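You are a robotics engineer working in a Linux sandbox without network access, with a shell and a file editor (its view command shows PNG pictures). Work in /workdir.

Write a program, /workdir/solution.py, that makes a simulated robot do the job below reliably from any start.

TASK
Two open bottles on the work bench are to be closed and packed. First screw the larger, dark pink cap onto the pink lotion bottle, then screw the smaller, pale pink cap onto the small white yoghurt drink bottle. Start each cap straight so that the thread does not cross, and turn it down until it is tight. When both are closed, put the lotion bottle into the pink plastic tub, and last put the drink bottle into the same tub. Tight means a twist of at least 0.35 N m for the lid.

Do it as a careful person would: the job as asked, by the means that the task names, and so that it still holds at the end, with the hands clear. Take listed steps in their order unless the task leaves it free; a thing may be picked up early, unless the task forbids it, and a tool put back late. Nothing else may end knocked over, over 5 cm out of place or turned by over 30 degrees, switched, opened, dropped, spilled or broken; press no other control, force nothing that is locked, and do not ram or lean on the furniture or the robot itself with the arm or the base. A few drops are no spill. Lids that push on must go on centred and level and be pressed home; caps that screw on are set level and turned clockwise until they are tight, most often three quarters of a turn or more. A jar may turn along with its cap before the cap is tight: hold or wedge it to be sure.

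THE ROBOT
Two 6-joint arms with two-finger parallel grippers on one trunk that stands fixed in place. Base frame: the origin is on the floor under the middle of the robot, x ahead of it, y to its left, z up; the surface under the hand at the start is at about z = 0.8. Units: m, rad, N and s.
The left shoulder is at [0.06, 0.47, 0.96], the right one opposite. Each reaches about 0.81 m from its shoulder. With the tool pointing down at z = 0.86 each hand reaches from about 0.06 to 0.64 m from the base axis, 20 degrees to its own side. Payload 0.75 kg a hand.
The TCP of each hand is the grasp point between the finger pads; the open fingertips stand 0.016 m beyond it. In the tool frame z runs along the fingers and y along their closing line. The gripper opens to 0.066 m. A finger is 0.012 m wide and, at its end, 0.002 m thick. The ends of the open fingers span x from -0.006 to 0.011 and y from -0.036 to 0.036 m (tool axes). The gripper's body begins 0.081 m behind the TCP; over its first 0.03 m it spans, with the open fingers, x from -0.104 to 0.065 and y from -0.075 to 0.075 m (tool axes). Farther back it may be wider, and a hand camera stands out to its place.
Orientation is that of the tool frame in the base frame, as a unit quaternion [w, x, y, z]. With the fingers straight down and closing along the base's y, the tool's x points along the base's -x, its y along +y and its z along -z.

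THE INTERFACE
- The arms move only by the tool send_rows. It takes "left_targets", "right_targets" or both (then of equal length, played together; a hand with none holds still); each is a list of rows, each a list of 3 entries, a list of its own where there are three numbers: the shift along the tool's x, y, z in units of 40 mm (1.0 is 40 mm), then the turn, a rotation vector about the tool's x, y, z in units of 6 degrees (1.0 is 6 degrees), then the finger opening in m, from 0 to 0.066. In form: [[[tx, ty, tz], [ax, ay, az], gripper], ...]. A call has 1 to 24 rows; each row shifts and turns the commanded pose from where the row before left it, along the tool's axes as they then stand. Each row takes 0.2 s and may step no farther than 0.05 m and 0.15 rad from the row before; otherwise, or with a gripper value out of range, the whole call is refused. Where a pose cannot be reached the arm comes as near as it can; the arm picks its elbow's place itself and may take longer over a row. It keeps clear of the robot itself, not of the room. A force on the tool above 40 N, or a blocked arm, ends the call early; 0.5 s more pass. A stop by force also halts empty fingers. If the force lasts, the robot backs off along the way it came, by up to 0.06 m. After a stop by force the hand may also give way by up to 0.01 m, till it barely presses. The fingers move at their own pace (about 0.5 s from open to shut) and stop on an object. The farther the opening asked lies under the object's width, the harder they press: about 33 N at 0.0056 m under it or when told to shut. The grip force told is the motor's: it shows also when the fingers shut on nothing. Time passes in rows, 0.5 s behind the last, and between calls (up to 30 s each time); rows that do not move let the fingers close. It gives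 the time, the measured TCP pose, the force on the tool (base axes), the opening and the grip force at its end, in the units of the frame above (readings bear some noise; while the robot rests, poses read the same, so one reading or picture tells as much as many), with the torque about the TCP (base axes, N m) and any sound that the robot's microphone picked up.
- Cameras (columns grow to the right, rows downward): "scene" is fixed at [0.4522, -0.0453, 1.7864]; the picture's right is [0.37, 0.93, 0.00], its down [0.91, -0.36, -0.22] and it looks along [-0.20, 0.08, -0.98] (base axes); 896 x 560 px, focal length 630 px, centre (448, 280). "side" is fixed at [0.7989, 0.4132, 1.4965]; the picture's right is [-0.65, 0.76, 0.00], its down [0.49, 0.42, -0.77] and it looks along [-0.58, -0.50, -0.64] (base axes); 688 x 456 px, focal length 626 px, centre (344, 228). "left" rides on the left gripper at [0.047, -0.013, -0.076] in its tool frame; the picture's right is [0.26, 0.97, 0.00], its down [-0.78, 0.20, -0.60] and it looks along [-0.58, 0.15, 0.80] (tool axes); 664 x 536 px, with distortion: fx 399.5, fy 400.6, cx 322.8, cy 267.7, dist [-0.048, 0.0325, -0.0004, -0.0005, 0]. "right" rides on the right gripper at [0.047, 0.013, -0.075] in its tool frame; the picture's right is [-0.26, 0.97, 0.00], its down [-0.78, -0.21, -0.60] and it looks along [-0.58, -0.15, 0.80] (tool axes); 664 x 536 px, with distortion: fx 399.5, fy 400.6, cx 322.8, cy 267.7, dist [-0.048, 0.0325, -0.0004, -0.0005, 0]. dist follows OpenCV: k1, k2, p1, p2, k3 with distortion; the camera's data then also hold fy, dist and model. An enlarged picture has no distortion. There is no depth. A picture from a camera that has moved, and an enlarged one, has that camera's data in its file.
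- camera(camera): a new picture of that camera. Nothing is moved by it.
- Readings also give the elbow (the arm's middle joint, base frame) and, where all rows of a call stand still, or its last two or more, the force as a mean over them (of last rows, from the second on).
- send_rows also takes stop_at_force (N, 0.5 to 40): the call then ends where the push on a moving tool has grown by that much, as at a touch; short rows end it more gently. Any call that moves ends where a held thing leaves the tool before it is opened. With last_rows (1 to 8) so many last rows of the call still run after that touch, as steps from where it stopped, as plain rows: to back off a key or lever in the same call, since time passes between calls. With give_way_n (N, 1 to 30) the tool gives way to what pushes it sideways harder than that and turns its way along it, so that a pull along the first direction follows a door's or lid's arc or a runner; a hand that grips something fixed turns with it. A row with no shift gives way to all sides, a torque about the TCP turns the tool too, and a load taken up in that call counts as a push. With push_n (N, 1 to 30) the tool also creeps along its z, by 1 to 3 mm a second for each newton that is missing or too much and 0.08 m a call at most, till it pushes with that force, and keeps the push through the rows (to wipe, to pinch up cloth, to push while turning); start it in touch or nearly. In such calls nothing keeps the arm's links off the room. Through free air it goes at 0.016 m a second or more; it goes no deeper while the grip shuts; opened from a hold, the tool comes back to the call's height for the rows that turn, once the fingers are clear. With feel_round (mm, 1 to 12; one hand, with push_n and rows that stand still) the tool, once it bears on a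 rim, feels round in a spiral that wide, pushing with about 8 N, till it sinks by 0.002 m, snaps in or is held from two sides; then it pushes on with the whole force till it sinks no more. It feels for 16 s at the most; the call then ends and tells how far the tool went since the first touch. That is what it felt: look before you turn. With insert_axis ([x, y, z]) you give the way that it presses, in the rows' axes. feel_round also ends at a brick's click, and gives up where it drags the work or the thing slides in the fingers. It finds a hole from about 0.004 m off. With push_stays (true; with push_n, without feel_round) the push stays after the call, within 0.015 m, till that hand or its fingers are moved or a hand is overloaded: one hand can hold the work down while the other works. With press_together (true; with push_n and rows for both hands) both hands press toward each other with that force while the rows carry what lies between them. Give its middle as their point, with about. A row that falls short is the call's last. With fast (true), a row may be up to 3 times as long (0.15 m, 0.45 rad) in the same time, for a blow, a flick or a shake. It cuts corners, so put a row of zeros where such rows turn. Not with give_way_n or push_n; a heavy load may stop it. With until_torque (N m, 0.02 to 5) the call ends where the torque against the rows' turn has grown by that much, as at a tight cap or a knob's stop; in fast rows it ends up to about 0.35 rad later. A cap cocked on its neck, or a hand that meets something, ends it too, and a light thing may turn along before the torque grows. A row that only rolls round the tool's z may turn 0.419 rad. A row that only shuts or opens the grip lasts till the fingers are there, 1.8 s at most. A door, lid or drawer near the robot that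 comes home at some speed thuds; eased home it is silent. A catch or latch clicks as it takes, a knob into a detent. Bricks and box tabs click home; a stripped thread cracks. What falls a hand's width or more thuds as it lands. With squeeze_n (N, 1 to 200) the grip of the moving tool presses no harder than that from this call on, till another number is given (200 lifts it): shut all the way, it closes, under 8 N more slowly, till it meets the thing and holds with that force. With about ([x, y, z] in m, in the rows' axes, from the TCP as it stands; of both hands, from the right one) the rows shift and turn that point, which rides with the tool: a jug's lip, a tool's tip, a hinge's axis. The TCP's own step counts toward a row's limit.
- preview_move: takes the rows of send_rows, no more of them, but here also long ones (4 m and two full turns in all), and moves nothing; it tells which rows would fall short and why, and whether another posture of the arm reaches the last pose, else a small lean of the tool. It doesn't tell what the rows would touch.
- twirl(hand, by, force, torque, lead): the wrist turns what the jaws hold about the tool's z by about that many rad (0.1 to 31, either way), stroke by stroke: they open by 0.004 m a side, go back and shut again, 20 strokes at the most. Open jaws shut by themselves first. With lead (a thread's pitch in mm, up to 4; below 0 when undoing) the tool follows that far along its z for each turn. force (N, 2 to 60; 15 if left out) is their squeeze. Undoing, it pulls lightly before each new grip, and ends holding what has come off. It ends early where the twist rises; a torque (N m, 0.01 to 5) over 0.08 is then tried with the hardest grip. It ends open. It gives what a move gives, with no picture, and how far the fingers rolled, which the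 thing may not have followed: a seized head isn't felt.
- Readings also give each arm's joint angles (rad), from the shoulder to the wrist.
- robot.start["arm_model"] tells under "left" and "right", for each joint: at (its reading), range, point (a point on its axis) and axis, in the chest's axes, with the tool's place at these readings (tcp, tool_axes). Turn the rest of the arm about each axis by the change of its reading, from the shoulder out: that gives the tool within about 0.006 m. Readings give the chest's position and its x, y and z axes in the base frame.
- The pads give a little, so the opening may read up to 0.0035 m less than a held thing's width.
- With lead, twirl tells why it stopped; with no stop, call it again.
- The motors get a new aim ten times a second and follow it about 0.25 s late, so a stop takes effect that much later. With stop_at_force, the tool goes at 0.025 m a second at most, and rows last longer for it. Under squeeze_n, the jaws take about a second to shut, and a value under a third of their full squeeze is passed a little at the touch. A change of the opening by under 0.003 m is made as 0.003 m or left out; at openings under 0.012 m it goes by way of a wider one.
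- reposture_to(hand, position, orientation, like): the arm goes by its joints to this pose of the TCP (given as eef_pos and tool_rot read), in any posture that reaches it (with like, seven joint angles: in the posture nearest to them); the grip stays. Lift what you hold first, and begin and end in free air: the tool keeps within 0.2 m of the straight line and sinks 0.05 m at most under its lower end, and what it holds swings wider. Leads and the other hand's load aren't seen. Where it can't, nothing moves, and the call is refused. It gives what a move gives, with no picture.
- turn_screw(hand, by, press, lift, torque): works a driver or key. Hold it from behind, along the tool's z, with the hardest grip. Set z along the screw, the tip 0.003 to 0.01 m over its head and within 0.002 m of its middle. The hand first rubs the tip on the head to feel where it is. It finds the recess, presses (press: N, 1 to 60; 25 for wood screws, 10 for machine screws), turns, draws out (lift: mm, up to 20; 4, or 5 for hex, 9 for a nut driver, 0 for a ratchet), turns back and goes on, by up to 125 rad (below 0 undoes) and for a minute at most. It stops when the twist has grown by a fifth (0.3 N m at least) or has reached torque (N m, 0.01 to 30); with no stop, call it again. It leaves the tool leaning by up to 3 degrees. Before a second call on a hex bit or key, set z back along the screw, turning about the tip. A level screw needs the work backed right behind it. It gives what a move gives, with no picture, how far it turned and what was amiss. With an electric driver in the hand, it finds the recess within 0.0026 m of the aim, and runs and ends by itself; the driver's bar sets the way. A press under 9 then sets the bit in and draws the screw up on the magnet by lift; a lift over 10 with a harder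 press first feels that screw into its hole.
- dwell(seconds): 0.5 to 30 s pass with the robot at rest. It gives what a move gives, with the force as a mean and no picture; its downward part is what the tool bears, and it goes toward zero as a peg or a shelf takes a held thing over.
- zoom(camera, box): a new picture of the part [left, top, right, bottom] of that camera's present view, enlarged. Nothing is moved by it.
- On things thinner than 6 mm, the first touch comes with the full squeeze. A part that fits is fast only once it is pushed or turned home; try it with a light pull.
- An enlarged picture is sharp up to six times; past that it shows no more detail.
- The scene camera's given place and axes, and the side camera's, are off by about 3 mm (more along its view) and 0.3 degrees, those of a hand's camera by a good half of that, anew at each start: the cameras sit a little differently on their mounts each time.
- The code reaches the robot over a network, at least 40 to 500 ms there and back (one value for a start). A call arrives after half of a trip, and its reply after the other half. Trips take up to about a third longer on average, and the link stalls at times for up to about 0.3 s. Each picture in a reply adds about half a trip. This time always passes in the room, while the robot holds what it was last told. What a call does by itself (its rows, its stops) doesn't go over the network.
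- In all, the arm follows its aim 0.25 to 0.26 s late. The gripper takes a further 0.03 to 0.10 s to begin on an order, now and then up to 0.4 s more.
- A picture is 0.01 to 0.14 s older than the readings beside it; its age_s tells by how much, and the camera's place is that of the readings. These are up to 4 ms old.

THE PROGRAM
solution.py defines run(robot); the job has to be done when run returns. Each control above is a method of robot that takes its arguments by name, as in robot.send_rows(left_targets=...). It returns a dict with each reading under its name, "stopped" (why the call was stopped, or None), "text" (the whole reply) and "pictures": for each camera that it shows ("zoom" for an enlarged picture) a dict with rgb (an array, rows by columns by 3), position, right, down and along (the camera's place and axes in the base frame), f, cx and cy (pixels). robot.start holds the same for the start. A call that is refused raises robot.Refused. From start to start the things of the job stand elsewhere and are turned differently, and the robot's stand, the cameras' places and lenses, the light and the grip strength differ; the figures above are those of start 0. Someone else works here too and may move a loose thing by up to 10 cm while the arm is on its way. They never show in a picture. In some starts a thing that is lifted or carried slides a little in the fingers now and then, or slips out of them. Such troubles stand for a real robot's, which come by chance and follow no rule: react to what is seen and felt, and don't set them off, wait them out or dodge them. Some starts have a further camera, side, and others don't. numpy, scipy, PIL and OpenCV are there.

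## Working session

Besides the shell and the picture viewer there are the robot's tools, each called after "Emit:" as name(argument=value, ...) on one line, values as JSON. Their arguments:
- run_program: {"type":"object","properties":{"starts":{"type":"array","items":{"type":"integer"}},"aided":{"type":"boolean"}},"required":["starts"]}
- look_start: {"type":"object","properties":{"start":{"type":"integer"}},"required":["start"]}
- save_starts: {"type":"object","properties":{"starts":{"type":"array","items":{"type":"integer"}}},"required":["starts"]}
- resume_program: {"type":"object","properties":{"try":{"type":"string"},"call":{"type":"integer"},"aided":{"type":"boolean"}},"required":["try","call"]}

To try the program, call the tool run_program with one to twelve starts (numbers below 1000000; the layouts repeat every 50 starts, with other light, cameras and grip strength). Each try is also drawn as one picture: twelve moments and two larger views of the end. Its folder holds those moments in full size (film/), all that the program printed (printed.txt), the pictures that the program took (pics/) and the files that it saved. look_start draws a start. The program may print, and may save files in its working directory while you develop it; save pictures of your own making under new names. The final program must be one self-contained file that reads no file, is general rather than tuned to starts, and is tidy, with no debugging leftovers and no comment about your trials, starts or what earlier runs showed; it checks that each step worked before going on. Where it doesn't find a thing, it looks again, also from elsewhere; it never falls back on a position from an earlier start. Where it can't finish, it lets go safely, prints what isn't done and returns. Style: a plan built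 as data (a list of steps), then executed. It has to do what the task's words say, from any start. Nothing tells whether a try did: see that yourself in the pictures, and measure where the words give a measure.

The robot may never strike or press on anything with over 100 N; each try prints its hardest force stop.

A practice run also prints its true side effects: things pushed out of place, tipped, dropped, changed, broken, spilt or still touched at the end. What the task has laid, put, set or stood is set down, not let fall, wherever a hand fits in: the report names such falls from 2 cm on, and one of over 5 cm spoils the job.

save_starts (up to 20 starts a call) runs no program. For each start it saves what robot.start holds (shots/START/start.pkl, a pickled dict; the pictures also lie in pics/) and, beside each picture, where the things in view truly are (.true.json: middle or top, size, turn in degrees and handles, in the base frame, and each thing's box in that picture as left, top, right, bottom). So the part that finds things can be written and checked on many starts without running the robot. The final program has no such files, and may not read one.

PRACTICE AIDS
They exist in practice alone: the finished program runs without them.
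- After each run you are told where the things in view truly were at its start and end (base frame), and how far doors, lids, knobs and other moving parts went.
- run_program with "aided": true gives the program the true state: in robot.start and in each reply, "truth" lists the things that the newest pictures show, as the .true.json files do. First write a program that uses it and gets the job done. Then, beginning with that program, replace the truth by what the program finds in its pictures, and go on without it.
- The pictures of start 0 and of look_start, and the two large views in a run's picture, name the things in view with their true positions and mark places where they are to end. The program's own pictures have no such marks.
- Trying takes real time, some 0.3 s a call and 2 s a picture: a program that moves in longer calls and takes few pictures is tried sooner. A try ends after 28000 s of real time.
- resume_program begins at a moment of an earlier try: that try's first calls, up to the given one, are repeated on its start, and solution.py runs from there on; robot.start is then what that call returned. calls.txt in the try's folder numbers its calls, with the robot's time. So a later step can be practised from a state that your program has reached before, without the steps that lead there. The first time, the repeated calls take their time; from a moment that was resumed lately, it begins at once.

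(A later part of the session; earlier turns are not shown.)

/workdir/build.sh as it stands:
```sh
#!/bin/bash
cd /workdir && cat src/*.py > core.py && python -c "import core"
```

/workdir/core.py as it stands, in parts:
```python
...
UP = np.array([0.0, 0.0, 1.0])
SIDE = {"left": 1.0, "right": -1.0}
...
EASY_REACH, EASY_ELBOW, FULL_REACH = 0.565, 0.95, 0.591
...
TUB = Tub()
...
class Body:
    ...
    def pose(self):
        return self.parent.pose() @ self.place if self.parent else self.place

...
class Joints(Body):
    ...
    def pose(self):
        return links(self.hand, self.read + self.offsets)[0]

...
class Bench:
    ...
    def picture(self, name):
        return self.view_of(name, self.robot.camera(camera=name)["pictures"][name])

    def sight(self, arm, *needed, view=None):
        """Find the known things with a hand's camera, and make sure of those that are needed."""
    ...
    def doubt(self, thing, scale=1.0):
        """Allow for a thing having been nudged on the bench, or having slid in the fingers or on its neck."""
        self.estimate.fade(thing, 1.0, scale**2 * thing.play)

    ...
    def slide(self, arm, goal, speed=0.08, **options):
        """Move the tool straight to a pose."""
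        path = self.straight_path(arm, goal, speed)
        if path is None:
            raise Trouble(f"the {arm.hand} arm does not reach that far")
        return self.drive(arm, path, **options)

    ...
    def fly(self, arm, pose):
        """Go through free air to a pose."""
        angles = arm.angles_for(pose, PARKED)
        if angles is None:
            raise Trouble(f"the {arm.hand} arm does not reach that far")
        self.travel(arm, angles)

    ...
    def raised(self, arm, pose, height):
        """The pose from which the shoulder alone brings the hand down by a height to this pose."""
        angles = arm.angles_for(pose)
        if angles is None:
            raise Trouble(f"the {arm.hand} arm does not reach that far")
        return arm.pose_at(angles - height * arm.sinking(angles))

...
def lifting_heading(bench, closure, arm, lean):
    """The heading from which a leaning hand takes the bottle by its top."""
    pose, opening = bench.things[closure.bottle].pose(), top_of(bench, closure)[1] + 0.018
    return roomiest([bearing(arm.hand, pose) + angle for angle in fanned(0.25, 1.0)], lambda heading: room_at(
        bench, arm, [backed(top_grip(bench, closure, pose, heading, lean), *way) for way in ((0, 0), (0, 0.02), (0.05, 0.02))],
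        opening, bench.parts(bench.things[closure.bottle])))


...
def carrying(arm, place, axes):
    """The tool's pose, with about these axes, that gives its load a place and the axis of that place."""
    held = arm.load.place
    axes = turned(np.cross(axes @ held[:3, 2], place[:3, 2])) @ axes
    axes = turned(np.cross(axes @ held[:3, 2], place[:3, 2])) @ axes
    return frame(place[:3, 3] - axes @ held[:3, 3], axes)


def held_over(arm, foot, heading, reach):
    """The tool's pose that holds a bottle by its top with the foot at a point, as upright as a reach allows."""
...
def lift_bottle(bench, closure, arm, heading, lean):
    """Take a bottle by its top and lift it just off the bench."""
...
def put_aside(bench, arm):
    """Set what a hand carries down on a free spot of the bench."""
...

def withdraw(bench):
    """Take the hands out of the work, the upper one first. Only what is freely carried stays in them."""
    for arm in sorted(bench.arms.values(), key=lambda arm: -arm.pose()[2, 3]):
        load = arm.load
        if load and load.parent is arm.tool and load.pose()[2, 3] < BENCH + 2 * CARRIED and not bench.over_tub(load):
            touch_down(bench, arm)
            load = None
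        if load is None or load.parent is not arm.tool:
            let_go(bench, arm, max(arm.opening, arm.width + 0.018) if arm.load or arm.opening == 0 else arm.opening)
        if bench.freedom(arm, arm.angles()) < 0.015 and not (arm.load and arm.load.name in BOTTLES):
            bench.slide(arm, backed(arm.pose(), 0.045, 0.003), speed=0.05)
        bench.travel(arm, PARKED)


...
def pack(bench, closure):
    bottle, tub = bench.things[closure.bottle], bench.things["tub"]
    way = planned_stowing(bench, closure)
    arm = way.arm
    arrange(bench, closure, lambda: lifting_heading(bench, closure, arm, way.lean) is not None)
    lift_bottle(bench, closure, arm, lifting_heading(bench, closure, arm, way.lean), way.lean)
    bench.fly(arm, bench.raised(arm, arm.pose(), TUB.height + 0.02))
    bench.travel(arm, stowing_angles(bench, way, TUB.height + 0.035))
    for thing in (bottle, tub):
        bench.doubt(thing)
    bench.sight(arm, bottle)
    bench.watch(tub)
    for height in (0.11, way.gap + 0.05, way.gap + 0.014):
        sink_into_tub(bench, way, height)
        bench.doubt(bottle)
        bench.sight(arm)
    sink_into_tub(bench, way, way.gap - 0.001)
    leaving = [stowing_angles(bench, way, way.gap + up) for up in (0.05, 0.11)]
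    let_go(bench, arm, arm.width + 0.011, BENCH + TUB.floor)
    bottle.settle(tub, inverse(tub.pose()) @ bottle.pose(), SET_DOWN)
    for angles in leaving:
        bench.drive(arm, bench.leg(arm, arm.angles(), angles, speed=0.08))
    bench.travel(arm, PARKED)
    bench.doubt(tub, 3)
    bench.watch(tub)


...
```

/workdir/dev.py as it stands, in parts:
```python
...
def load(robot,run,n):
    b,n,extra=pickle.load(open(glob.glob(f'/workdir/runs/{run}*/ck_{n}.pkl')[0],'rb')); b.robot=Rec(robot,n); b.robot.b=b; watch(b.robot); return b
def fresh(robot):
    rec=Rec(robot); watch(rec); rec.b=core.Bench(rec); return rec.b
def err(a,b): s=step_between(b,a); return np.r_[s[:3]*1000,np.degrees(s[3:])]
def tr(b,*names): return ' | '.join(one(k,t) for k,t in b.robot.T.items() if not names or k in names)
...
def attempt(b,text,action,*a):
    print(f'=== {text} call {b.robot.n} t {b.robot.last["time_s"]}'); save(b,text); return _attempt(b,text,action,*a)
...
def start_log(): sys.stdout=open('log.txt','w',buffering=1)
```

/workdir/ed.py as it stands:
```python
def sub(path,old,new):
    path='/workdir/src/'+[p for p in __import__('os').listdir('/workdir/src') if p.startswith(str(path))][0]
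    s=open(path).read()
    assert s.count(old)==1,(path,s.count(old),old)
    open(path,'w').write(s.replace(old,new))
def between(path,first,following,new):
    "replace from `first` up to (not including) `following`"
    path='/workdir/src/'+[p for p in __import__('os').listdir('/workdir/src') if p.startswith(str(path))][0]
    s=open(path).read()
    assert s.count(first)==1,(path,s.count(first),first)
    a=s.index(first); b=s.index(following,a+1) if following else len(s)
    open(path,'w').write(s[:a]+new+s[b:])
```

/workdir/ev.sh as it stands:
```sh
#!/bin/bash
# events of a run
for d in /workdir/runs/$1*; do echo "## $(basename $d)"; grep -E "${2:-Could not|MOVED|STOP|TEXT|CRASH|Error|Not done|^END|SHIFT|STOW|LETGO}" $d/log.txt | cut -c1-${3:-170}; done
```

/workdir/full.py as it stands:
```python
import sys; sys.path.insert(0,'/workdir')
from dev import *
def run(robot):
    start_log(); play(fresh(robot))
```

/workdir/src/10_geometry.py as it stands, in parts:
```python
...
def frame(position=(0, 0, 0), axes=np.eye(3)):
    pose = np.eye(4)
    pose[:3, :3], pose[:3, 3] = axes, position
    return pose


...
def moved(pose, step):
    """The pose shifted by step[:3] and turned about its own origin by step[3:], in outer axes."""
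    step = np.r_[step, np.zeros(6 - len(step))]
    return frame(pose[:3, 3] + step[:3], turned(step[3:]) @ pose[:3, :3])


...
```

Emit:
run_program(starts=[13,17,18,19,20,21,22,23], aided=true)

```text
start 13: the program ran to its end; ended at 129 s after 79 calls; force stops 0; side effects: none; picture: runs/051_start13/film.png
truly, at the start (base frame, m): lotion bottle middle [0.424, 0.034, 0.858], turned 137.0 degrees; yoghurt drink middle [0.263, -0.083, 0.851], turned -13.0 degrees; pink strainer tub top [0.506, -0.122, 0.804], turned 88.0 degrees; lid middle [0.3, 0.13, 0.81], turned -90.0 degrees; lid middle [0.3, -0.25, 0.805], turned -90.0 degrees; pink strainer tub middle [0.506, -0.122, 0.876], turned 88.0 degrees; stiff noodle dough bar middle [0.5, 0.26, 0.821], turned -86.0 degrees
truly, at the end (base frame, m): lotion bottle middle [0.424, 0.034, 0.858], turned 137.0 degrees; yoghurt drink middle [0.263, -0.083, 0.851], turned -13.0 degrees; pink strainer tub top [0.506, -0.122, 0.804], turned 88.0 degrees; takeaway cup middle [0.53, -0.54, 0.848], turned -90.0 degrees
truly, parts that move: noodle press crank turns from 0 (shut) to 360 (open) degrees: 0 at the start, 0 to 0 on the way, 0 at the end; cake press lever turns from 0 (shut) to 44 (open) degrees: -0 at the start, -0 to -0 on the way, -0 at the end; noodle press roller turns from 0 (shut) to 360 (open) degrees: -0 at the start, -0 to -0 on the way, -0 at the end; cup sealer power switch turns from -10 (shut) to 10 (open) degrees: -10 at the start, -10 to -10 on the way, -10 at the end; cup sealer lever turns from 0 (shut) to 44 (open) degrees: -0 at the start, -0 to -0 on the way, -0 at the end; clip drawer slides from 0 (shut) to 328 (open) mm: 0 at the start, 0 to 0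 on the way, 0 at the end

start 17: the program ran to its end; ended at 152 s after 85 calls; force stops 0; side effects: none; picture: runs/051_start17/film.png
truly, at the start (base frame, m): lotion bottle middle [0.427, 0.053, 0.858], turned 86.0 degrees; yoghurt drink middle [0.37, -0.034, 0.851], turned -171.0 degrees; pink strainer tub top [0.572, -0.059, 0.804], turned -94.0 degrees; lid middle [0.3, 0.18, 0.81], turned -90.0 degrees; lid middle [0.3, -0.2, 0.805], turned -90.0 degrees; pink strainer tub middle [0.572, -0.059, 0.876], turned -94.0 degrees; stiff noodle dough bar middle [0.5, 0.31, 0.821], turned -86.0 degrees
truly, at the end (base frame, m): lotion bottle middle [0.427, 0.053, 0.858], turned 86.0 degrees; yoghurt drink middle [0.37, -0.034, 0.851], turned -171.0 degrees; pink strainer tub top [0.572, -0.059, 0.804], turned -94.0 degrees; takeaway cup middle [0.53, -0.49, 0.848], turned -90.0 degrees; stiff noodle dough bar middle [0.5, 0.31, 0.821], turned -86.0 degrees; sauce dish middle [0.32, -0.65, 0.812], turned -90.0 degrees
truly, parts that move: noodle press crank turns from 0 (shut) to 360 (open) degrees: 0 at the start, 0 to 0 on the way, 0 at the end; cake press lever turns from 0 (shut) to 44 (open) degrees: -0 at the start, -0 to -0 on the way, -0 at the end; cup sealer power switch turns from -10 (shut) to 10 (open) degrees: -10 at the start, -10 to -10 on the way, -10 at the end; cup sealer lever turns from 0 (shut) to 44 (open) degrees: -0 at the start, -0 to -0 on the way, -0 at the end; sesame mill drawer slides from 0 (shut) to 74 (open) mm: 0 at the start, 0 to 0 on the way, 0 at the end

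start 18: the program ran to its end; ended at 139 s after 89 calls; force stops 0; side effects: none; picture: runs/051_start18/film.png
truly, at the start (base frame, m): lotion bottle middle [0.372, 0.202, 0.858], turned 36.0 degrees; yoghurt drink middle [0.392, -0.136, 0.851], turned 62.0 degrees; pink strainer tub top [0.574, -0.008, 0.804], turned -24.0 degrees; lid middle [0.3, -0.15, 0.805], turned -90.0 degrees; lid middle [0.3, 0.23, 0.81], turned -90.0 degrees; pink strainer tub middle [0.574, -0.008, 0.876], turned -24.0 degrees
truly, at the end (base frame, m): lotion bottle middle [0.372, 0.202, 0.858], turned 36.0 degrees; yoghurt drink middle [0.392, -0.136, 0.851], turned 62.0 degrees; pink strainer tub top [0.574, -0.008, 0.804], turned -24.0 degrees; takeaway cup middle [0.53, -0.44, 0.848], turned -90.0 degrees; sauce dish middle [0.32, -0.6, 0.812], turned -90.0 degrees; stiff noodle dough bar middle [0.5, 0.36, 0.821], turned -86.0 degrees
truly, parts that move: cake press lever turns from 0 (shut) to 44 (open) degrees: -0 at the start, -0 to -0 on the way, -0 at the end; pastry tool drawer slides from 0 (shut) to 328 (open) mm: 0 at the start, 0 to 0 on the way, 0 at the end; noodle press crank turns from 0 (shut) to 360 (open) degrees: 0 at the start, 0 to 0 on the way, 0 at the end; cup sealer power switch turns from -10 (shut) to 10 (open) degrees: -10 at the start, -10 to -10 on the way, -10 at the end; cup sealer lever turns from 0 (shut) to 44 (open) degrees: -0 at the start, -0 to -0 on the way, -0 at the end

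start 19: the program ran to its end; ended at 130 s after 76 calls; force stops 0; side effects: none; picture: runs/051_start19/film.png
truly, at the start (base frame, m): lotion bottle middle [0.415, -0.002, 0.858], turned 106.0 degrees; yoghurt drink middle [0.437, -0.172, 0.851], turned -122.0 degrees; pink strainer tub top [0.611, -0.128, 0.804], turned 19.0 degrees; lid middle [0.3, -0.25, 0.805], turned -90.0 degrees; noodle press crank middle [0.67, 0.414, 0.915], turned to 0.0 degrees (shut 0.0, open 360.0); noodle press roller middle [0.705, 0.45, 0.9], turned to -0.0 degrees (shut 0.0, open 360.0); noodle press thickness dial middle [0.69, 0.552, 0.89], turned to 0.0 degrees (shut 0.0, open 100.0); stiff noodle dough bar middle [0.5, 0.26, 0.821], turned -86.0 degrees; noodle press middle [0.645, 0.45, 0.875], turned -90.0 degrees; stiff noodle dough bar middle [0.555, 0.26, 0.821], turned -91.0 degrees; pink strainer tub middle [0.611, -0.128, 0.876], turned 19.0 degrees; pastry board middle [0.57, 0.255, 0.806], turned -90.0 degrees; chilled bean paste portion middle [0.63, 0.28, 0.828], turned -90.0 degrees
truly, at the end (base frame, m): lotion bottle middle [0.415, -0.002, 0.858], turned 106.0 degrees; yoghurt drink middle [0.437, -0.172, 0.851], turned -122.0 degrees; pink strainer tub top [0.611, -0.128, 0.804], turned 19.0 degrees; takeaway cup middle [0.53, -0.54, 0.848], turned -90.0 degrees; noodle press crank middle [0.67, 0.414, 0.915], turned to 0.0 degrees (shut 0.0, open 360.0)
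truly, parts that move: noodle press crank turns from 0 (shut) to 360 (open) degrees: 0 at the start, 0 to 0 on the way, 0 at the end; noodle press roller turns from 0 (shut) to 360 (open) degrees: -0 at the start, -0 to -0 on the way, -0 at the end; noodle press thickness dial turns from 0 (shut) to 100 (open) degrees: 0 at the start, 0 to 0 on the way, 0 at the end; tea spoon drawer slides from 0 (shut) to 328 (open) mm: 0 at the start, 0 to 0 on the way, 0 at the end; cake press lever turns from 0 (shut) to 44 (open) degrees: -0 at the start, -0 to -0 on the way, -0 at the end; cup sealer power switch turns from -10 (shut) to 10 (open) degrees: -10 at the start, -10 to -10 on the way, -10 at the end; clip drawer slides from 0 (shut) to 328 (open) mm: 0 at the start, 0 to 0 on the way, 0 at the end; cup sealer lever turns from 0 (shut) to 44 (open) degrees: -0 at the start, -0 to -0 on the way, -0 at the end

start 20: the program ran to its end; ended at 127 s after 81 calls; force stops 0; side effects: none; picture: runs/051_start20/film.png
truly, at the start (base frame, m): lotion bottle middle [0.371, 0.102, 0.858], turned 32.0 degrees; yoghurt drink middle [0.374, -0.029, 0.851], turned 115.0 degrees; pink strainer tub top [0.547, -0.062, 0.804], turned -11.0 degrees; lid middle [0.35, 0.18, 0.81], turned -90.0 degrees; lid middle [0.35, -0.2, 0.805], turned -90.0 degrees; pink strainer tub middle [0.547, -0.062, 0.876], turned -11.0 degrees; stiff noodle dough bar middle [0.55, 0.31, 0.821], turned -86.0 degrees
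truly, at the end (base frame, m): lotion bottle middle [0.371, 0.102, 0.858], turned 32.0 degrees; yoghurt drink middle [0.374, -0.029, 0.851], turned 115.0 degrees; pink strainer tub top [0.547, -0.062, 0.804], turned -11.0 degrees; takeaway cup middle [0.58, -0.49, 0.848], turned -90.0 degrees; sauce dish middle [0.37, -0.65, 0.812], turned -90.0 degrees
truly, parts that move: pastry tool drawer slides from 0 (shut) to 328 (open) mm: 0 at the start, 0 to 0 on the way, 0 at the end; tea spoon drawer slides from 0 (shut) to 328 (open) mm: 0 at the start, 0 to 0 on the way, 0 at the end; cake press lever turns from 0 (shut) to 44 (open) degrees: -0 at the start, -0 to -0 on the way, -0 at the end; noodle press crank turns from 0 (shut) to 360 (open) degrees: 0 at the start, 0 to 0 on the way, 0 at the end; cup sealer power switch turns from -10 (shut) to 10 (open) degrees: -10 at the start, -10 to -10 on the way, -10 at the end; clip drawer slides from 0 (shut) to 328 (open) mm: 0 at the start, 0 to 0 on the way, 0 at the end; cup sealer lever turns from 0 (shut) to 44 (open) degrees: -0 at the start, -0 to -0 on the way, -0 at the end

start 21: the program ran to its end; ended at 127 s after 78 calls; force stops 0; side effects: none; picture: runs/051_start21/film.png
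truly, at the start (base frame, m): lotion bottle middle [0.418, 0.061, 0.858], turned 94.0 degrees; yoghurt drink middle [0.4, -0.137, 0.851], turned 29.0 degrees; pink strainer tub top [0.613, -0.028, 0.804], turned 1.0 degrees; lid middle [0.3, -0.15, 0.805], turned -90.0 degrees; lid middle [0.3, 0.23, 0.81], turned -90.0 degrees; pink strainer tub middle [0.613, -0.028, 0.876], turned 1.0 degrees
truly, at the end (base frame, m): lotion bottle middle [0.418, 0.061, 0.858], turned 94.0 degrees; yoghurt drink middle [0.4, -0.137, 0.851], turned 29.0 degrees; pink strainer tub top [0.613, -0.028, 0.804], turned 1.0 degrees; takeaway cup middle [0.53, -0.44, 0.848], turned -90.0 degrees; sauce dish middle [0.32, -0.6, 0.812], turned -90.0 degrees; stiff noodle dough bar middle [0.5, 0.36, 0.821], turned -86.0 degrees
truly, parts that move: pastry tool drawer slides from 0 (shut) to 328 (open) mm: 0 at the start, 0 to 0 on the way, 0 at the end; cake press lever turns from 0 (shut) to 44 (open) degrees: -0 at the start, -0 to -0 on the way, -0 at the end; cup sealer power switch turns from -10 (shut) to 10 (open) degrees: -10 at the start, -10 to -10 on the way, -10 at the end; clip drawer slides from 0 (shut) to 328 (open) mm: 0 at the start, 0 to 0 on the way, 0 at the end; cup sealer lever turns from 0 (shut) to 44 (open) degrees: -0 at the start, -0 to -0 on the way, -0 at the end

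start 22: the program ran to its end; ended at 130 s after 80 calls; force stops 0; side effects: none; picture: runs/051_start22/film.png
truly, at the start (base frame, m): lotion bottle middle [0.49, 0.046, 0.858], turned -9.0 degrees; yoghurt drink middle [0.393, -0.058, 0.851], turned -26.0 degrees; pink strainer tub top [0.654, -0.054, 0.804], turned -168.0 degrees; lid middle [0.35, 0.18, 0.81], turned -90.0 degrees; lid middle [0.35, -0.2, 0.805], turned -90.0 degrees
truly, at the end (base frame, m): lotion bottle middle [0.49, 0.046, 0.858], turned -9.0 degrees; yoghurt drink middle [0.393, -0.058, 0.851], turned -26.0 degrees; pink strainer tub top [0.654, -0.054, 0.804], turned -168.0 degrees; takeaway cup middle [0.58, -0.49, 0.848], turned -90.0 degrees
truly, parts that move: pastry tool drawer slides from 0 (shut) to 328 (open) mm: 0 at the start, 0 to 0 on the way, 0 at the end; tea spoon drawer slides from 0 (shut) to 328 (open) mm: 0 at the start, 0 to 0 on the way, 0 at the end; cake press lever turns from 0 (shut) to 44 (open) degrees: -0 at the start, -0 to -0 on the way, -0 at the end; cup sealer power switch turns from -10 (shut) to 10 (open) degrees: -10 at the start, -10 to -10 on the way, -10 at the end; clip drawer slides from 0 (shut) to 328 (open) mm: 0 at the start, 0 to 0 on the way, 0 at the end; cup sealer lever turns from 0 (shut) to 44 (open) degrees: -0 at the start, -0 to -0 on the way, -0 at the end

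start 23: the program ran to its end; ended at 118 s after 81 calls; force stops 0; side effects: none; picture: runs/051_start23/film.png
truly, at the start (base frame, m): lotion bottle middle [0.474, 0.118, 0.858], turned 174.0 degrees; yoghurt drink middle [0.453, -0.164, 0.851], turned -162.0 degrees; pink strainer tub top [0.666, -0.094, 0.804], turned 175.0 degrees; lid middle [0.35, 0.13, 0.81], turned -90.0 degrees; lid middle [0.35, -0.25, 0.805], turned -90.0 degrees; stiff noodle dough bar middle [0.55, 0.26, 0.821], turned -86.0 degrees
truly, at the end (base frame, m): lotion bottle middle [0.474, 0.118, 0.858], turned 174.0 degrees; yoghurt drink middle [0.453, -0.164, 0.851], turned -162.0 degrees; pink strainer tub top [0.666, -0.094, 0.804], turned 175.0 degrees; takeaway cup middle [0.58, -0.54, 0.848], turned -90.0 degrees
truly, parts that move: pastry tool drawer slides from 0 (shut) to 328 (open) mm: 0 at the start, 0 to 0 on the way, 0 at the end; tea spoon drawer slides from 0 (shut) to 328 (open) mm: 0 at the start, 0 to 0 on the way, 0 at the end; cake press lever turns from 0 (shut) to 44 (open) degrees: -0 at the start, -0 to -0 on the way, -0 at the end; cup sealer power switch turns from -10 (shut) to 10 (open) degrees: -10 at the start, -10 to -10 on the way, -10 at the end; clip drawer slides from 0 (shut) to 328 (open) mm: 0 at the start, 0 to 0 on the way, 0 at the end; cup sealer lever turns from 0 (shut) to 44 (open) degrees: -0 at the start, -0 to -0 on the way, -0 at the end
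```

```bash
cd /workdir; ./ev.sh 051 "Could not|MOVED|STOP|TEXT|CRASH|Error|arm at|^END" 200
```

```text
## 051_start13
END 79 lot 424,34,800 y137 t0 | dri 263,-83,800 y-13 t0 | lar 312,162,800 y-78 t0 | sma 312,-201,800 y-83 t0 | tub 506,-122,800 y88 t0
## 051_start17
END 85 lot 427,53,800 y86 t0 | dri 370,-34,800 y-171 t0 | lar 313,179,800 y-96 t0 | sma 354,-157,800 y-86 t0 | tub 572,-59,800 y-94 t0
## 051_start18
END 89 lot 372,202,800 y36 t0 | dri 392,-136,800 y62 t0 | sma 291,-59,800 y-2 t0 | lar 291,100,800 y24 t0 | tub 574,-8,800 y-24 t0
## 051_start19
END 76 lot 415,-2,800 y106 t0 | dri 437,-172,800 y-122 t0 | sma 317,-178,800 y-85 t0 | tub 611,-128,800 y19 t0 | lar 340,165,800 y-83 t0
## 051_start20
END 81 lot 371,102,800 y32 t0 | dri 374,-29,800 y115 t0 | lar 447,199,800 y-9 t0 | sma 312,-184,800 y-84 t0 | tub 547,-62,800 y-11 t0
## 051_start21
END 78 lot 418,61,800 y94 t0 | dri 400,-137,800 y29 t0 | sma 289,-153,800 y-93 t0 | lar 307,186,800 y-98 t0 | tub 613,-28,800 y1 t0
## 051_start22
END 80 lot 490,46,800 y-9 t0 | dri 393,-58,800 y-26 t0 | lar 339,161,800 y-92 t0 | sma 377,-181,800 y-91 t0 | tub 654,-54,800 y-168 t0
## 051_start23
END 81 lot 474,118,800 y174 t0 | dri 453,-164,800 y-162 t0 | lar 335,162,800 y-101 t0 | sma 332,-158,800 y-56 t0 | tub 666,-94,800 y175 t0
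```

```bash
cd /workdir && cat > solution.py <<'EOF'
import sys; sys.path.insert(0,'/workdir')
from dev import *
def carry(b,c):
    arm=b.arms[c.capper]
    for lean in np.radians((15,25,35,45)):
        h=core.lifting_heading(b,c,arm,lean)
        if h is not None: break
    else: return
    core.lift_bottle(b,c,arm,h,lean); print('  lifted',b.robot.n,b.robot.last['time_s']); axes=arm.pose()[:3,:3]; p=arm.load.pose()[:3,3]
    b.slide(arm,core.moved(arm.pose(),UP*0.13))
    for dx,dy,z in ((-.04,.06,.17),(-.02,0,.17),(-.04,.06,.17),(-.02,0,.17),(-.04,.06,.17)):
        b.slide(arm,core.carrying(arm,core.frame((p[0]+dx,p[1]+dy*core.SIDE[arm.hand],0.8+z)),axes),speed=0.05); print('  at',b.robot.n,b.robot.last['time_s'],(arm.pose()[:3,3]*1e3).round(),arm.width)
    before=arm.load.place; b.doubt(arm.load); b.sight(arm,arm.load); print('  held',err(arm.load.place,before).round(1))
    core.put_aside(b,arm)
def run(robot):
    start_log(); b=fresh(robot); core.attempt(b,'survey',core.survey)
    for c in core.CLOSURES:
        if not core.attempt(b,'carry '+c.bottle,carry,c):
            print('  arm at',b.robot.last['time_s'],[(a.pose()[:3,3]*1e3).round() for a in b.arms.values()])
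            core.attempt(b,'withdraw',core.withdraw); b.picture('scene'); break
    print('END',b.robot.n,tr(b))
EOF
```

```text
(no output)
```

Emit:
run_program(starts=[13,24,25,26,27], aided=true)

```text
start 13: the program ran to its end; ended at 138 s after 82 calls; force stops 0; side effects: none; picture: runs/052_start13/film.png
truly, at the start (base frame, m): lotion bottle middle [0.424, 0.034, 0.858], turned 137.0 degrees; yoghurt drink middle [0.263, -0.083, 0.851], turned -13.0 degrees; pink strainer tub top [0.506, -0.122, 0.804], turned 88.0 degrees; lid middle [0.3, 0.13, 0.81], turned -90.0 degrees; lid middle [0.3, -0.25, 0.805], turned -90.0 degrees; pink strainer tub middle [0.506, -0.122, 0.876], turned 88.0 degrees; stiff noodle dough bar middle [0.5, 0.26, 0.821], turned -86.0 degrees
truly, at the end (base frame, m): lotion bottle middle [0.392, 0.081, 0.858], turned 138.0 degrees; yoghurt drink middle [0.271, -0.136, 0.851], turned -18.0 degrees; pink strainer tub top [0.506, -0.122, 0.804], turned 88.0 degrees; takeaway cup middle [0.53, -0.54, 0.848], turned -90.0 degrees; lid middle [0.3, -0.25, 0.805], turned -90.0 degrees
truly, parts that move: noodle press crank turns from 0 (shut) to 360 (open) degrees: 0 at the start, 0 to 0 on the way, 0 at the end; cake press lever turns from 0 (shut) to 44 (open) degrees: -0 at the start, -0 to -0 on the way, -0 at the end; cup sealer power switch turns from -10 (shut) to 10 (open) degrees: -10 at the start, -10 to -10 on the way, -10 at the end; sesame mill drawer slides from 0 (shut) to 74 (open) mm: 0 at the start, 0 to 0 on the way, 0 at the end; tea spoon drawer slides from 0 (shut) to 328 (open) mm: 0 at the start, 0 to 0 on the way, 0 at the end

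start 24: the program ran to its end; ended at 48 s after 32 calls; force stops 0; side effects: none; picture: runs/052_start24/film.png
truly, at the start (base frame, m): lotion bottle middle [0.288, 0.035, 0.858], turned 35.0 degrees; yoghurt drink middle [0.393, -0.188, 0.851], turned -106.0 degrees; pink strainer tub top [0.553, -0.072, 0.804], turned 161.0 degrees; lid middle [0.3, -0.2, 0.805], turned -90.0 degrees; noodle press crank middle [0.67, 0.463, 0.915], turned to 0.0 degrees (shut 0.0, open 360.0); stiff noodle dough bar middle [0.5, 0.31, 0.821], turned -86.0 degrees; stiff noodle dough bar middle [0.555, 0.31, 0.821], turned -91.0 degrees; noodle press roller middle [0.705, 0.5, 0.9], turned to -0.0 degrees (shut 0.0, open 360.0); pink strainer tub middle [0.553, -0.072, 0.876], turned 161.0 degrees; noodle press middle [0.645, 0.5, 0.875], turned -90.0 degrees; pastry board middle [0.57, 0.305, 0.806], turned -90.0 degrees; chilled bean paste portion middle [0.63, 0.33, 0.828], turned -90.0 degrees; chilled bean paste portion middle [0.63, 0.28, 0.828], turned -90.0 degrees; cup sealer lever middle [0.725, -0.25, 1.033], turned to -0.0 degrees (shut 0.0, open 44.0); lid middle [0.3, 0.18, 0.81], turned -90.0 degrees
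truly, at the end (base frame, m): lotion bottle middle [0.291, 0.031, 0.858], turned 40.0 degrees; yoghurt drink middle [0.393, -0.188, 0.851], turned -106.0 degrees; pink strainer tub top [0.553, -0.072, 0.804], turned 161.0 degrees; takeaway cup middle [0.53, -0.49, 0.848], turned -90.0 degrees; stiff noodle dough bar middle [0.5, 0.31, 0.821], turned -86.0 degrees; noodle press crank middle [0.67, 0.463, 0.915], turned to 0.0 degrees (shut 0.0, open 360.0); sauce dish middle [0.32, -0.65, 0.812], turned -90.0 degrees
truly, parts that move: noodle press crank turns from 0 (shut) to 360 (open) degrees: 0 at the start, 0 to 0 on the way, 0 at the end; noodle press roller turns from 0 (shut) to 360 (open) degrees: -0 at the start, -0 to -0 on the way, -0 at the end; cup sealer lever turns from 0 (shut) to 44 (open) degrees: -0 at the start, -0 to -0 on the way, -0 at the end; tea spoon drawer slides from 0 (shut) to 328 (open) mm: 0 at the start, 0 to 0 on the way, 0 at the end; cake press lever turns from 0 (shut) to 44 (open) degrees: -0 at the start, -0 to -0 on the way, -0 at the end; cup sealer power switch turns from -10 (shut) to 10 (open) degrees: -10 at the start, -10 to -10 on the way, -10 at the end

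start 25: the program ran to its end; ended at 151 s after 86 calls; force stops 0; side effects: none; picture: runs/052_start25/film.png
truly, at the start (base frame, m): lotion bottle middle [0.379, -0.026, 0.858], turned -22.0 degrees; yoghurt drink middle [0.393, -0.114, 0.851], turned 173.0 degrees; pink strainer tub top [0.55, -0.056, 0.804], turned -13.0 degrees; lid middle [0.3, -0.2, 0.805], turned -90.0 degrees; lid middle [0.3, 0.18, 0.81], turned -90.0 degrees; pink strainer tub middle [0.55, -0.056, 0.876], turned -13.0 degrees; cup sealer lever middle [0.725, -0.25, 1.033], turned to -0.0 degrees (shut 0.0, open 44.0); stiff noodle dough bar middle [0.5, 0.31, 0.821], turned -86.0 degrees
truly, at the end (base frame, m): lotion bottle middle [0.332, 0.026, 0.858], turned -19.0 degrees; yoghurt drink middle [0.375, -0.175, 0.851], turned 169.0 degrees; pink strainer tub top [0.55, -0.056, 0.804], turned -13.0 degrees; takeaway cup middle [0.53, -0.49, 0.848], turned -90.0 degrees; stiff noodle dough bar middle [0.5, 0.31, 0.821], turned -86.0 degrees
truly, parts that move: cup sealer lever turns from 0 (shut) to 44 (open) degrees: -0 at the start, -0 to -0 on the way, -0 at the end; noodle press crank turns from 0 (shut) to 360 (open) degrees: 0 at the start, 0 to 0 on the way, 0 at the end; cake press lever turns from 0 (shut) to 44 (open) degrees: -0 at the start, -0 to -0 on the way, -0 at the end; cup sealer power switch turns from -10 (shut) to 10 (open) degrees: -10 at the start, -10 to -10 on the way, -10 at the end; sesame mill drawer slides from 0 (shut) to 74 (open) mm: 0 at the start, 0 to 0 on the way, 0 at the end; sesame mill crank turns from 0 (shut) to 360 (open) degrees: -0 at the start, -0 to -0 on the way, -0 at the end

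start 26: the program ran to its end; ended at 163 s after 86 calls; force stops 0; side effects: none; picture: runs/052_start26/film.png
truly, at the start (base frame, m): lotion bottle middle [0.33, 0.003, 0.858], turned -14.0 degrees; yoghurt drink middle [0.395, -0.14, 0.851], turned -169.0 degrees; pink strainer tub top [0.548, -0.057, 0.804], turned -177.0 degrees; lid middle [0.3, -0.2, 0.805], turned -90.0 degrees; lid middle [0.3, 0.18, 0.81], turned -90.0 degrees; pink strainer tub middle [0.548, -0.057, 0.876], turned -177.0 degrees; cup sealer lever middle [0.725, -0.25, 1.033], turned to -0.0 degrees (shut 0.0, open 44.0); stiff noodle dough bar middle [0.5, 0.31, 0.821], turned -86.0 degrees
truly, at the end (base frame, m): lotion bottle middle [0.285, 0.047, 0.858], turned -14.0 degrees; yoghurt drink middle [0.368, -0.187, 0.851], turned -171.0 degrees; pink strainer tub top [0.548, -0.057, 0.804], turned -177.0 degrees; takeaway cup middle [0.53, -0.49, 0.848], turned -90.0 degrees; stiff noodle dough bar middle [0.5, 0.31, 0.821], turned -86.0 degrees; sauce dish middle [0.32, -0.65, 0.812], turned -90.0 degrees
truly, parts that move: cup sealer lever turns from 0 (shut) to 44 (open) degrees: -0 at the start, -0 to -0 on the way, -0 at the end; noodle press crank turns from 0 (shut) to 360 (open) degrees: 0 at the start, 0 to 0 on the way, 0 at the end; cup sealer power switch turns from -10 (shut) to 10 (open) degrees: -10 at the start, -10 to -10 on the way, -10 at the end; cake press lever turns from 0 (shut) to 44 (open) degrees: -0 at the start, -0 to -0 on the way, -0 at the end; sesame mill crank turns from 0 (shut) to 360 (open) degrees: -0 at the start, -0 to -0 on the way, -0 at the end; sesame mill drawer slides from 0 (shut) to 74 (open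) mm: 0 at the start, 0 to 0 on the way, 0 at the end

start 27: the program ran to its end; ended at 146 s after 90 calls; force stops 0; side effects: none; picture: runs/052_start27/film.png
truly, at the start (base frame, m): lotion bottle middle [0.418, -0.02, 0.858], turned 53.0 degrees; yoghurt drink middle [0.317, -0.078, 0.851], turned 125.0 degrees; pink strainer tub top [0.596, -0.063, 0.804], turned 77.0 degrees; lid middle [0.3, 0.18, 0.81], turned -90.0 degrees; lid middle [0.3, -0.2, 0.805], turned -90.0 degrees; pink strainer tub middle [0.596, -0.063, 0.876], turned 77.0 degrees
truly, at the end (base frame, m): lotion bottle middle [0.386, 0.04, 0.858], turned 55.0 degrees; yoghurt drink middle [0.284, -0.114, 0.851], turned 131.0 degrees; pink strainer tub top [0.596, -0.063, 0.804], turned 77.0 degrees; takeaway cup middle [0.53, -0.49, 0.848], turned -90.0 degrees
truly, parts that move: noodle press crank turns from 0 (shut) to 360 (open) degrees: 0 at the start, 0 to 0 on the way, 0 at the end; cake press lever turns from 0 (shut) to 44 (open) degrees: -0 at the start, -0 to -0 on the way, -0 at the end; cup sealer power switch turns from -10 (shut) to 10 (open) degrees: -10 at the start, -10 to -10 on the way, -10 at the end; cup sealer lever turns from 0 (shut) to 44 (open) degrees: -0 at the start, -0 to -0 on the way, -0 at the end; sesame mill drawer slides from 0 (shut) to 74 (open) mm: 0 at the start, 0 to 0 on the way, 0 at the end; sesame mill crank turns from 0 (shut) to 360 (open) degrees: -0 at the start, -0 to -0 on the way, -0 at the end; tea spoon drawer slides from 0 (shut) to 328 (open) mm: 0 at the start, 0 to 0 on the way, 0 at the end
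```

```bash
cd /workdir; ./ev.sh 052 "Could not|MOVED|STOP|TEXT|CRASH|Error|arm at|^END|held|lifted" 200
```

```text
## 052_start13
  lifted 24 42.8
  held [-0.   0.1 -0.1 -0.  -0.   0. ]
  lifted 60 100.0
  held [ 1.   1.1  2.8 -0.5 -0.   0.6]
END 82 lot 392,81,800 y138 t0 | dri 271,-136,800 y-18 t0 | lar 300,130,800 y-90 t0 | sma 300,-250,800 y-90 t0 | tub 506,-122,800 y88 t0
## 052_start24
  lifted 24 36.3
  [25] STOP stopped in row 6 (left hand): the held thing left the tool; the commanded pose is now the measured one
Could not carry lotion bottle: the lotion bottle has slipped out of the left hand.
  arm at 39.1 [array([ 283.,   34., 1001.]), array([ 331., -445., 1206.])]
END 32 lot 291,31,800 y40 t0 | dri 393,-188,800 y-106 t0 | sma 300,-200,800 y-90 t0 | tub 553,-72,800 y161 t0 | lar 300,180,800 y-90 t0
## 052_start25
  lifted 23 45.3
  held [ 0.  -0.1  0.2  0.  -0.  -0.1]
  lifted 64 110.1
  held [-0.3 -0.   0.1 -0.  -0.2  0. ]
END 86 lot 332,26,800 y-19 t0 | dri 375,-175,800 y169 t0 | sma 300,-200,800 y-90 t0 | lar 300,180,800 y-90 t0 | tub 550,-56,800 y-13 t0
## 052_start26
  lifted 21 45.9
  held [-0.2  0.1 -0.1 -0.  -0.1  0. ]
  lifted 63 118.1
  held [-0.2  0.1  0.  -0.1 -0.1  0.1]
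END 86 lot 285,47,800 y-14 t0 | dri 368,-187,800 y-171 t0 | sma 300,-200,800 y-90 t0 | lar 300,180,800 y-90 t0 | tub 548,-57,800 y-177 t0
## 052_start27
  lifted 26 45.8
  held [-0.1  0.   0.1 -0.  -0.   0. ]
  lifted 68 108.0
  held [-2.1  1.4  1.6 -0.6 -1.4  0.7]
END 90 lot 386,40,800 y55 t0 | dri 284,-114,800 y131 t0 | lar 300,180,800 y-90 t0 | sma 300,-200,800 y-90 t0 | tub 596,-63,800 y77 t0
```

```bash
cd /workdir && python - <<'EOF'
from ed import *
sub(90,'''    lift_bottle(bench, closure, arm, lifting_heading(bench, closure, arm, way.lean), way.lean)
    bench.fly(arm, bench.raised(arm, arm.pose(), TUB.height + 0.02))
''','''    heading = lifting_heading(bench, closure, arm, way.lean)
    lift_bottle(bench, closure, arm, heading, way.lean)
    bench.fly(arm, held_over(arm, bottle.pose()[:3, 3] + UP * (TUB.height + 0.02), heading, EASY_REACH))
''')
EOF
./build.sh && cp full.py solution.py
```

```text
(no output)
```

Emit:
run_program(starts=[18,19,22,23,24,30], aided=true)

```text
start 18: the program ran to its end; ended at 475 s after 367 calls; force stops 0; side effects: none; picture: runs/053_start18/film.png
truly, at the start (base frame, m): lotion bottle middle [0.372, 0.202, 0.858], turned 36.0 degrees; yoghurt drink middle [0.392, -0.136, 0.851], turned 62.0 degrees; pink strainer tub top [0.574, -0.008, 0.804], turned -24.0 degrees; lid middle [0.3, -0.15, 0.805], turned -90.0 degrees; lid middle [0.3, 0.23, 0.81], turned -90.0 degrees; pink strainer tub middle [0.574, -0.008, 0.876], turned -24.0 degrees
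truly, at the end (base frame, m): lotion bottle middle [0.609, -0.013, 0.862], turned 24.0 degrees; yoghurt drink middle [0.553, 0.013, 0.855], turned 85.0 degrees; pink strainer tub top [0.574, -0.008, 0.804], turned -24.0 degrees; takeaway cup middle [0.53, -0.44, 0.848], turned -90.0 degrees; sauce dish middle [0.32, -0.6, 0.812], turned -90.0 degrees; stiff noodle dough bar middle [0.5, 0.36, 0.821], turned -86.0 degrees
truly, parts that move: cake press lever turns from 0 (shut) to 44 (open) degrees: -0 at the start, -0 to -0 on the way, -0 at the end; pastry tool drawer slides from 0 (shut) to 328 (open) mm: 0 at the start, 0 to 0 on the way, 0 at the end; noodle press crank turns from 0 (shut) to 360 (open) degrees: 0 at the start, 0 to 0 on the way, 0 at the end; noodle press roller turns from 0 (shut) to 360 (open) degrees: -0 at the start, -0 to -0 on the way, -0 at the end; cup sealer power switch turns from -10 (shut) to 10 (open) degrees: -10 at the start, -10 to -10 on the way, -10 at the end; cup sealer lever turns from 0 (shut) to 44 (open) degrees: -0 at the start, -0 to -0 on the way, -0 at the end; kitchen scale tare button slides from 0 (shut) to 2 (open) mm: -0 at the start, -0 to -0 on the way, -0 at the end; sesame mill drawer slides from 0 (shut) to 74 (open) mm: 0 at the start, 0 to 0 on the way, 0 at the end

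start 19: the program ran to its end; ended at 543 s after 377 calls; force stops 0; side effects: none; picture: runs/053_start19/film.png
truly, at the start (base frame, m): lotion bottle middle [0.415, -0.002, 0.858], turned 106.0 degrees; yoghurt drink middle [0.437, -0.172, 0.851], turned -122.0 degrees; pink strainer tub top [0.611, -0.128, 0.804], turned 19.0 degrees; lid middle [0.3, -0.25, 0.805], turned -90.0 degrees; noodle press crank middle [0.67, 0.414, 0.915], turned to 0.0 degrees (shut 0.0, open 360.0); noodle press roller middle [0.705, 0.45, 0.9], turned to -0.0 degrees (shut 0.0, open 360.0); noodle press thickness dial middle [0.69, 0.552, 0.89], turned to 0.0 degrees (shut 0.0, open 100.0); stiff noodle dough bar middle [0.5, 0.26, 0.821], turned -86.0 degrees; noodle press middle [0.645, 0.45, 0.875], turned -90.0 degrees; stiff noodle dough bar middle [0.555, 0.26, 0.821], turned -91.0 degrees; pink strainer tub middle [0.611, -0.128, 0.876], turned 19.0 degrees; pastry board middle [0.57, 0.255, 0.806], turned -90.0 degrees; chilled bean paste portion middle [0.63, 0.28, 0.828], turned -90.0 degrees
truly, at the end (base frame, m): lotion bottle middle [0.637, -0.111, 0.862], turned 78.0 degrees; yoghurt drink middle [0.58, -0.139, 0.855], turned -159.0 degrees; pink strainer tub top [0.611, -0.128, 0.804], turned 19.0 degrees; takeaway cup middle [0.53, -0.54, 0.848], turned -90.0 degrees; noodle press crank middle [0.67, 0.414, 0.915], turned to 0.0 degrees (shut 0.0, open 360.0)
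truly, parts that move: noodle press crank turns from 0 (shut) to 360 (open) degrees: 0 at the start, 0 to 0 on the way, 0 at the end; noodle press roller turns from 0 (shut) to 360 (open) degrees: -0 at the start, -0 to -0 on the way, -0 at the end; noodle press thickness dial turns from 0 (shut) to 100 (open) degrees: 0 at the start, 0 to 0 on the way, 0 at the end; cake press lever turns from 0 (shut) to 44 (open) degrees: -0 at the start, -0 to -0 on the way, -0 at the end; tea spoon drawer slides from 0 (shut) to 328 (open) mm: 0 at the start, 0 to 0 on the way, 0 at the end; cup sealer power switch turns from -10 (shut) to 10 (open) degrees: -10 at the start, -10 to -10 on the way, -10 at the end; sesame mill drawer slides from 0 (shut) to 74 (open) mm: 0 at the start, 0 to 0 on the way, 0 at the end; cup sealer lever turns from 0 (shut) to 44 (open) degrees: -0 at the start, -0 to -0 on the way, -0 at the end

start 22: the program ran to its end; ended at 528 s after 379 calls; force stops 0; side effects: none; picture: runs/053_start22/film.png
truly, at the start (base frame, m): lotion bottle middle [0.49, 0.046, 0.858], turned -9.0 degrees; yoghurt drink middle [0.393, -0.058, 0.851], turned -26.0 degrees; pink strainer tub top [0.654, -0.054, 0.804], turned -168.0 degrees; lid middle [0.35, 0.18, 0.81], turned -90.0 degrees; lid middle [0.35, -0.2, 0.805], turned -90.0 degrees
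truly, at the end (base frame, m): lotion bottle middle [0.692, -0.042, 0.862], turned -32.0 degrees; yoghurt drink middle [0.631, -0.062, 0.855], turned -106.0 degrees; takeaway cup middle [0.58, -0.49, 0.848], turned -90.0 degrees
truly, parts that move: cake press lever turns from 0 (shut) to 44 (open) degrees: -0 at the start, -0 to -0 on the way, -0 at the end; tea spoon drawer slides from 0 (shut) to 328 (open) mm: 0 at the start, 0 to 0 on the way, 0 at the end; pastry tool drawer slides from 0 (shut) to 328 (open) mm: 0 at the start, 0 to 0 on the way, 0 at the end; cup sealer power switch turns from -10 (shut) to 10 (open) degrees: -10 at the start, -10 to -10 on the way, -10 at the end; sesame mill drawer slides from 0 (shut) to 74 (open) mm: 0 at the start, 0 to 0 on the way, 0 at the end; noodle press crank turns from 0 (shut) to 360 (open) degrees: 0 at the start, 0 to 0 on the way, 0 at the end; cup sealer lever turns from 0 (shut) to 44 (open) degrees: -0 at the start, -0 to -0 on the way, -0 at the end; sesame mill crank turns from 0 (shut) to 360 (open) degrees: -0 at the start, -0 to -0 on the way, -0 at the end

start 23: the program ran to its end; ended at 489 s after 390 calls; force stops 0; side effects: none; picture: runs/053_start23/film.png
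truly, at the start (base frame, m): lotion bottle middle [0.474, 0.118, 0.858], turned 174.0 degrees; yoghurt drink middle [0.453, -0.164, 0.851], turned -162.0 degrees; pink strainer tub top [0.666, -0.094, 0.804], turned 175.0 degrees; lid middle [0.35, 0.13, 0.81], turned -90.0 degrees; lid middle [0.35, -0.25, 0.805], turned -90.0 degrees; stiff noodle dough bar middle [0.55, 0.26, 0.821], turned -86.0 degrees
truly, at the end (base frame, m): lotion bottle middle [0.699, -0.096, 0.862], turned 129.0 degrees; yoghurt drink middle [0.641, -0.088, 0.855], turned 165.0 degrees; takeaway cup middle [0.58, -0.54, 0.848], turned -90.0 degrees
truly, parts that move: pastry tool drawer slides from 0 (shut) to 328 (open) mm: 0 at the start, 0 to 0 on the way, 0 at the end; noodle press crank turns from 0 (shut) to 360 (open) degrees: 0 at the start, 0 to 0 on the way, 0 at the end; cake press lever turns from 0 (shut) to 44 (open) degrees: -0 at the start, -0 to -0 on the way, -0 at the end; tea spoon drawer slides from 0 (shut) to 328 (open) mm: 0 at the start, 0 to 0 on the way, 0 at the end; cup sealer power switch turns from -10 (shut) to 10 (open) degrees: -10 at the start, -10 to -10 on the way, -10 at the end; cup sealer lever turns from 0 (shut) to 44 (open) degrees: -0 at the start, -0 to -0 on the way, -0 at the end; sesame mill drawer slides from 0 (shut) to 74 (open) mm: 0 at the start, 0 to 0 on the way, 0 at the end; sesame mill crank turns from 0 (shut) to 360 (open) degrees: -0 at the start, -0 to -0 on the way, -0 at the end

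start 24: the program ran to its end; ended at 252 s after 202 calls; force stops 0; side effects: none; picture: runs/053_start24/film.png
truly, at the start (base frame, m): lotion bottle middle [0.288, 0.035, 0.858], turned 35.0 degrees; yoghurt drink middle [0.393, -0.188, 0.851], turned -106.0 degrees; pink strainer tub top [0.553, -0.072, 0.804], turned 161.0 degrees; lid middle [0.3, -0.2, 0.805], turned -90.0 degrees; noodle press crank middle [0.67, 0.463, 0.915], turned to 0.0 degrees (shut 0.0, open 360.0); stiff noodle dough bar middle [0.5, 0.31, 0.821], turned -86.0 degrees; stiff noodle dough bar middle [0.555, 0.31, 0.821], turned -91.0 degrees; noodle press roller middle [0.705, 0.5, 0.9], turned to -0.0 degrees (shut 0.0, open 360.0); pink strainer tub middle [0.553, -0.072, 0.876], turned 161.0 degrees; noodle press middle [0.645, 0.5, 0.875], turned -90.0 degrees; pastry board middle [0.57, 0.305, 0.806], turned -90.0 degrees; chilled bean paste portion middle [0.63, 0.33, 0.828], turned -90.0 degrees; chilled bean paste portion middle [0.63, 0.28, 0.828], turned -90.0 degrees; cup sealer lever middle [0.725, -0.25, 1.033], turned to -0.0 degrees (shut 0.0, open 44.0); lid middle [0.3, 0.18, 0.81], turned -90.0 degrees
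truly, at the end (base frame, m): lotion bottle middle [0.287, 0.037, 0.858], turned 36.0 degrees; yoghurt drink middle [0.393, -0.188, 0.851], turned -106.0 degrees; pink strainer tub top [0.553, -0.072, 0.804], turned 161.0 degrees; lid middle [0.434, -0.407, 0.805], turned -116.0 degrees; takeaway cup middle [0.53, -0.49, 0.848], turned -90.0 degrees; stiff noodle dough bar middle [0.5, 0.31, 0.821], turned -86.0 degrees; noodle press crank middle [0.67, 0.463, 0.915], turned to 0.0 degrees (shut 0.0, open 360.0)
truly, parts that move: noodle press crank turns from 0 (shut) to 360 (open) degrees: 0 at the start, 0 to 0 on the way, 0 at the end; noodle press roller turns from 0 (shut) to 360 (open) degrees: -0 at the start, -0 to -0 on the way, -0 at the end; cup sealer lever turns from 0 (shut) to 44 (open) degrees: -0 at the start, -0 to -0 on the way, -0 at the end; cake press lever turns from 0 (shut) to 44 (open) degrees: -0 at the start, -0 to -0 on the way, -0 at the end; cup sealer power switch turns from -10 (shut) to 10 (open) degrees: -10 at the start, -10 to -10 on the way, -10 at the end; kitchen scale tare button slides from 0 (shut) to 2 (open) mm: -0 at the start, -0 to -0 on the way, -0 at the end

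start 30: the program ran to its end; ended at 520 s after 417 calls; force stops 0; side effects: none; picture: runs/053_start30/film.png
truly, at the start (base frame, m): lotion bottle middle [0.424, 0.209, 0.858], turned -131.0 degrees; yoghurt drink middle [0.447, -0.085, 0.851], turned -74.0 degrees; pink strainer tub top [0.625, 0.029, 0.804], turned 1.0 degrees; lid middle [0.35, -0.15, 0.805], turned -90.0 degrees; lid middle [0.35, 0.23, 0.81], turned -90.0 degrees
truly, at the end (base frame, m): lotion bottle middle [0.658, 0.018, 0.862], turned -138.0 degrees; yoghurt drink middle [0.594, 0.008, 0.855], turned -43.0 degrees; sauce dish middle [0.37, -0.6, 0.812], turned -90.0 degrees; takeaway cup middle [0.58, -0.44, 0.848], turned -90.0 degrees
truly, parts that move: pastry tool drawer slides from 0 (shut) to 328 (open) mm: 0 at the start, 0 to 0 on the way, 0 at the end; cake press lever turns from 0 (shut) to 44 (open) degrees: -0 at the start, -0 to -0 on the way, -0 at the end; tea spoon drawer slides from 0 (shut) to 328 (open) mm: 0 at the start, 0 to 0 on the way, 0 at the end; noodle press crank turns from 0 (shut) to 360 (open) degrees: 0 at the start, 0 to 0 on the way, 0 at the end; cup sealer power switch turns from -10 (shut) to 10 (open) degrees: -10 at the start, -10 to -10 on the way, -10 at the end; cup sealer lever turns from 0 (shut) to 44 (open) degrees: -0 at the start, -0 to -0 on the way, -0 at the end; sesame mill crank turns from 0 (shut) to 360 (open) degrees: -0 at the start, -0 to -0 on the way, -0 at the end; sesame mill drawer slides from 0 (shut) to 74 (open) mm: 0 at the start, 0 to 0 on the way, 0 at the end
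```

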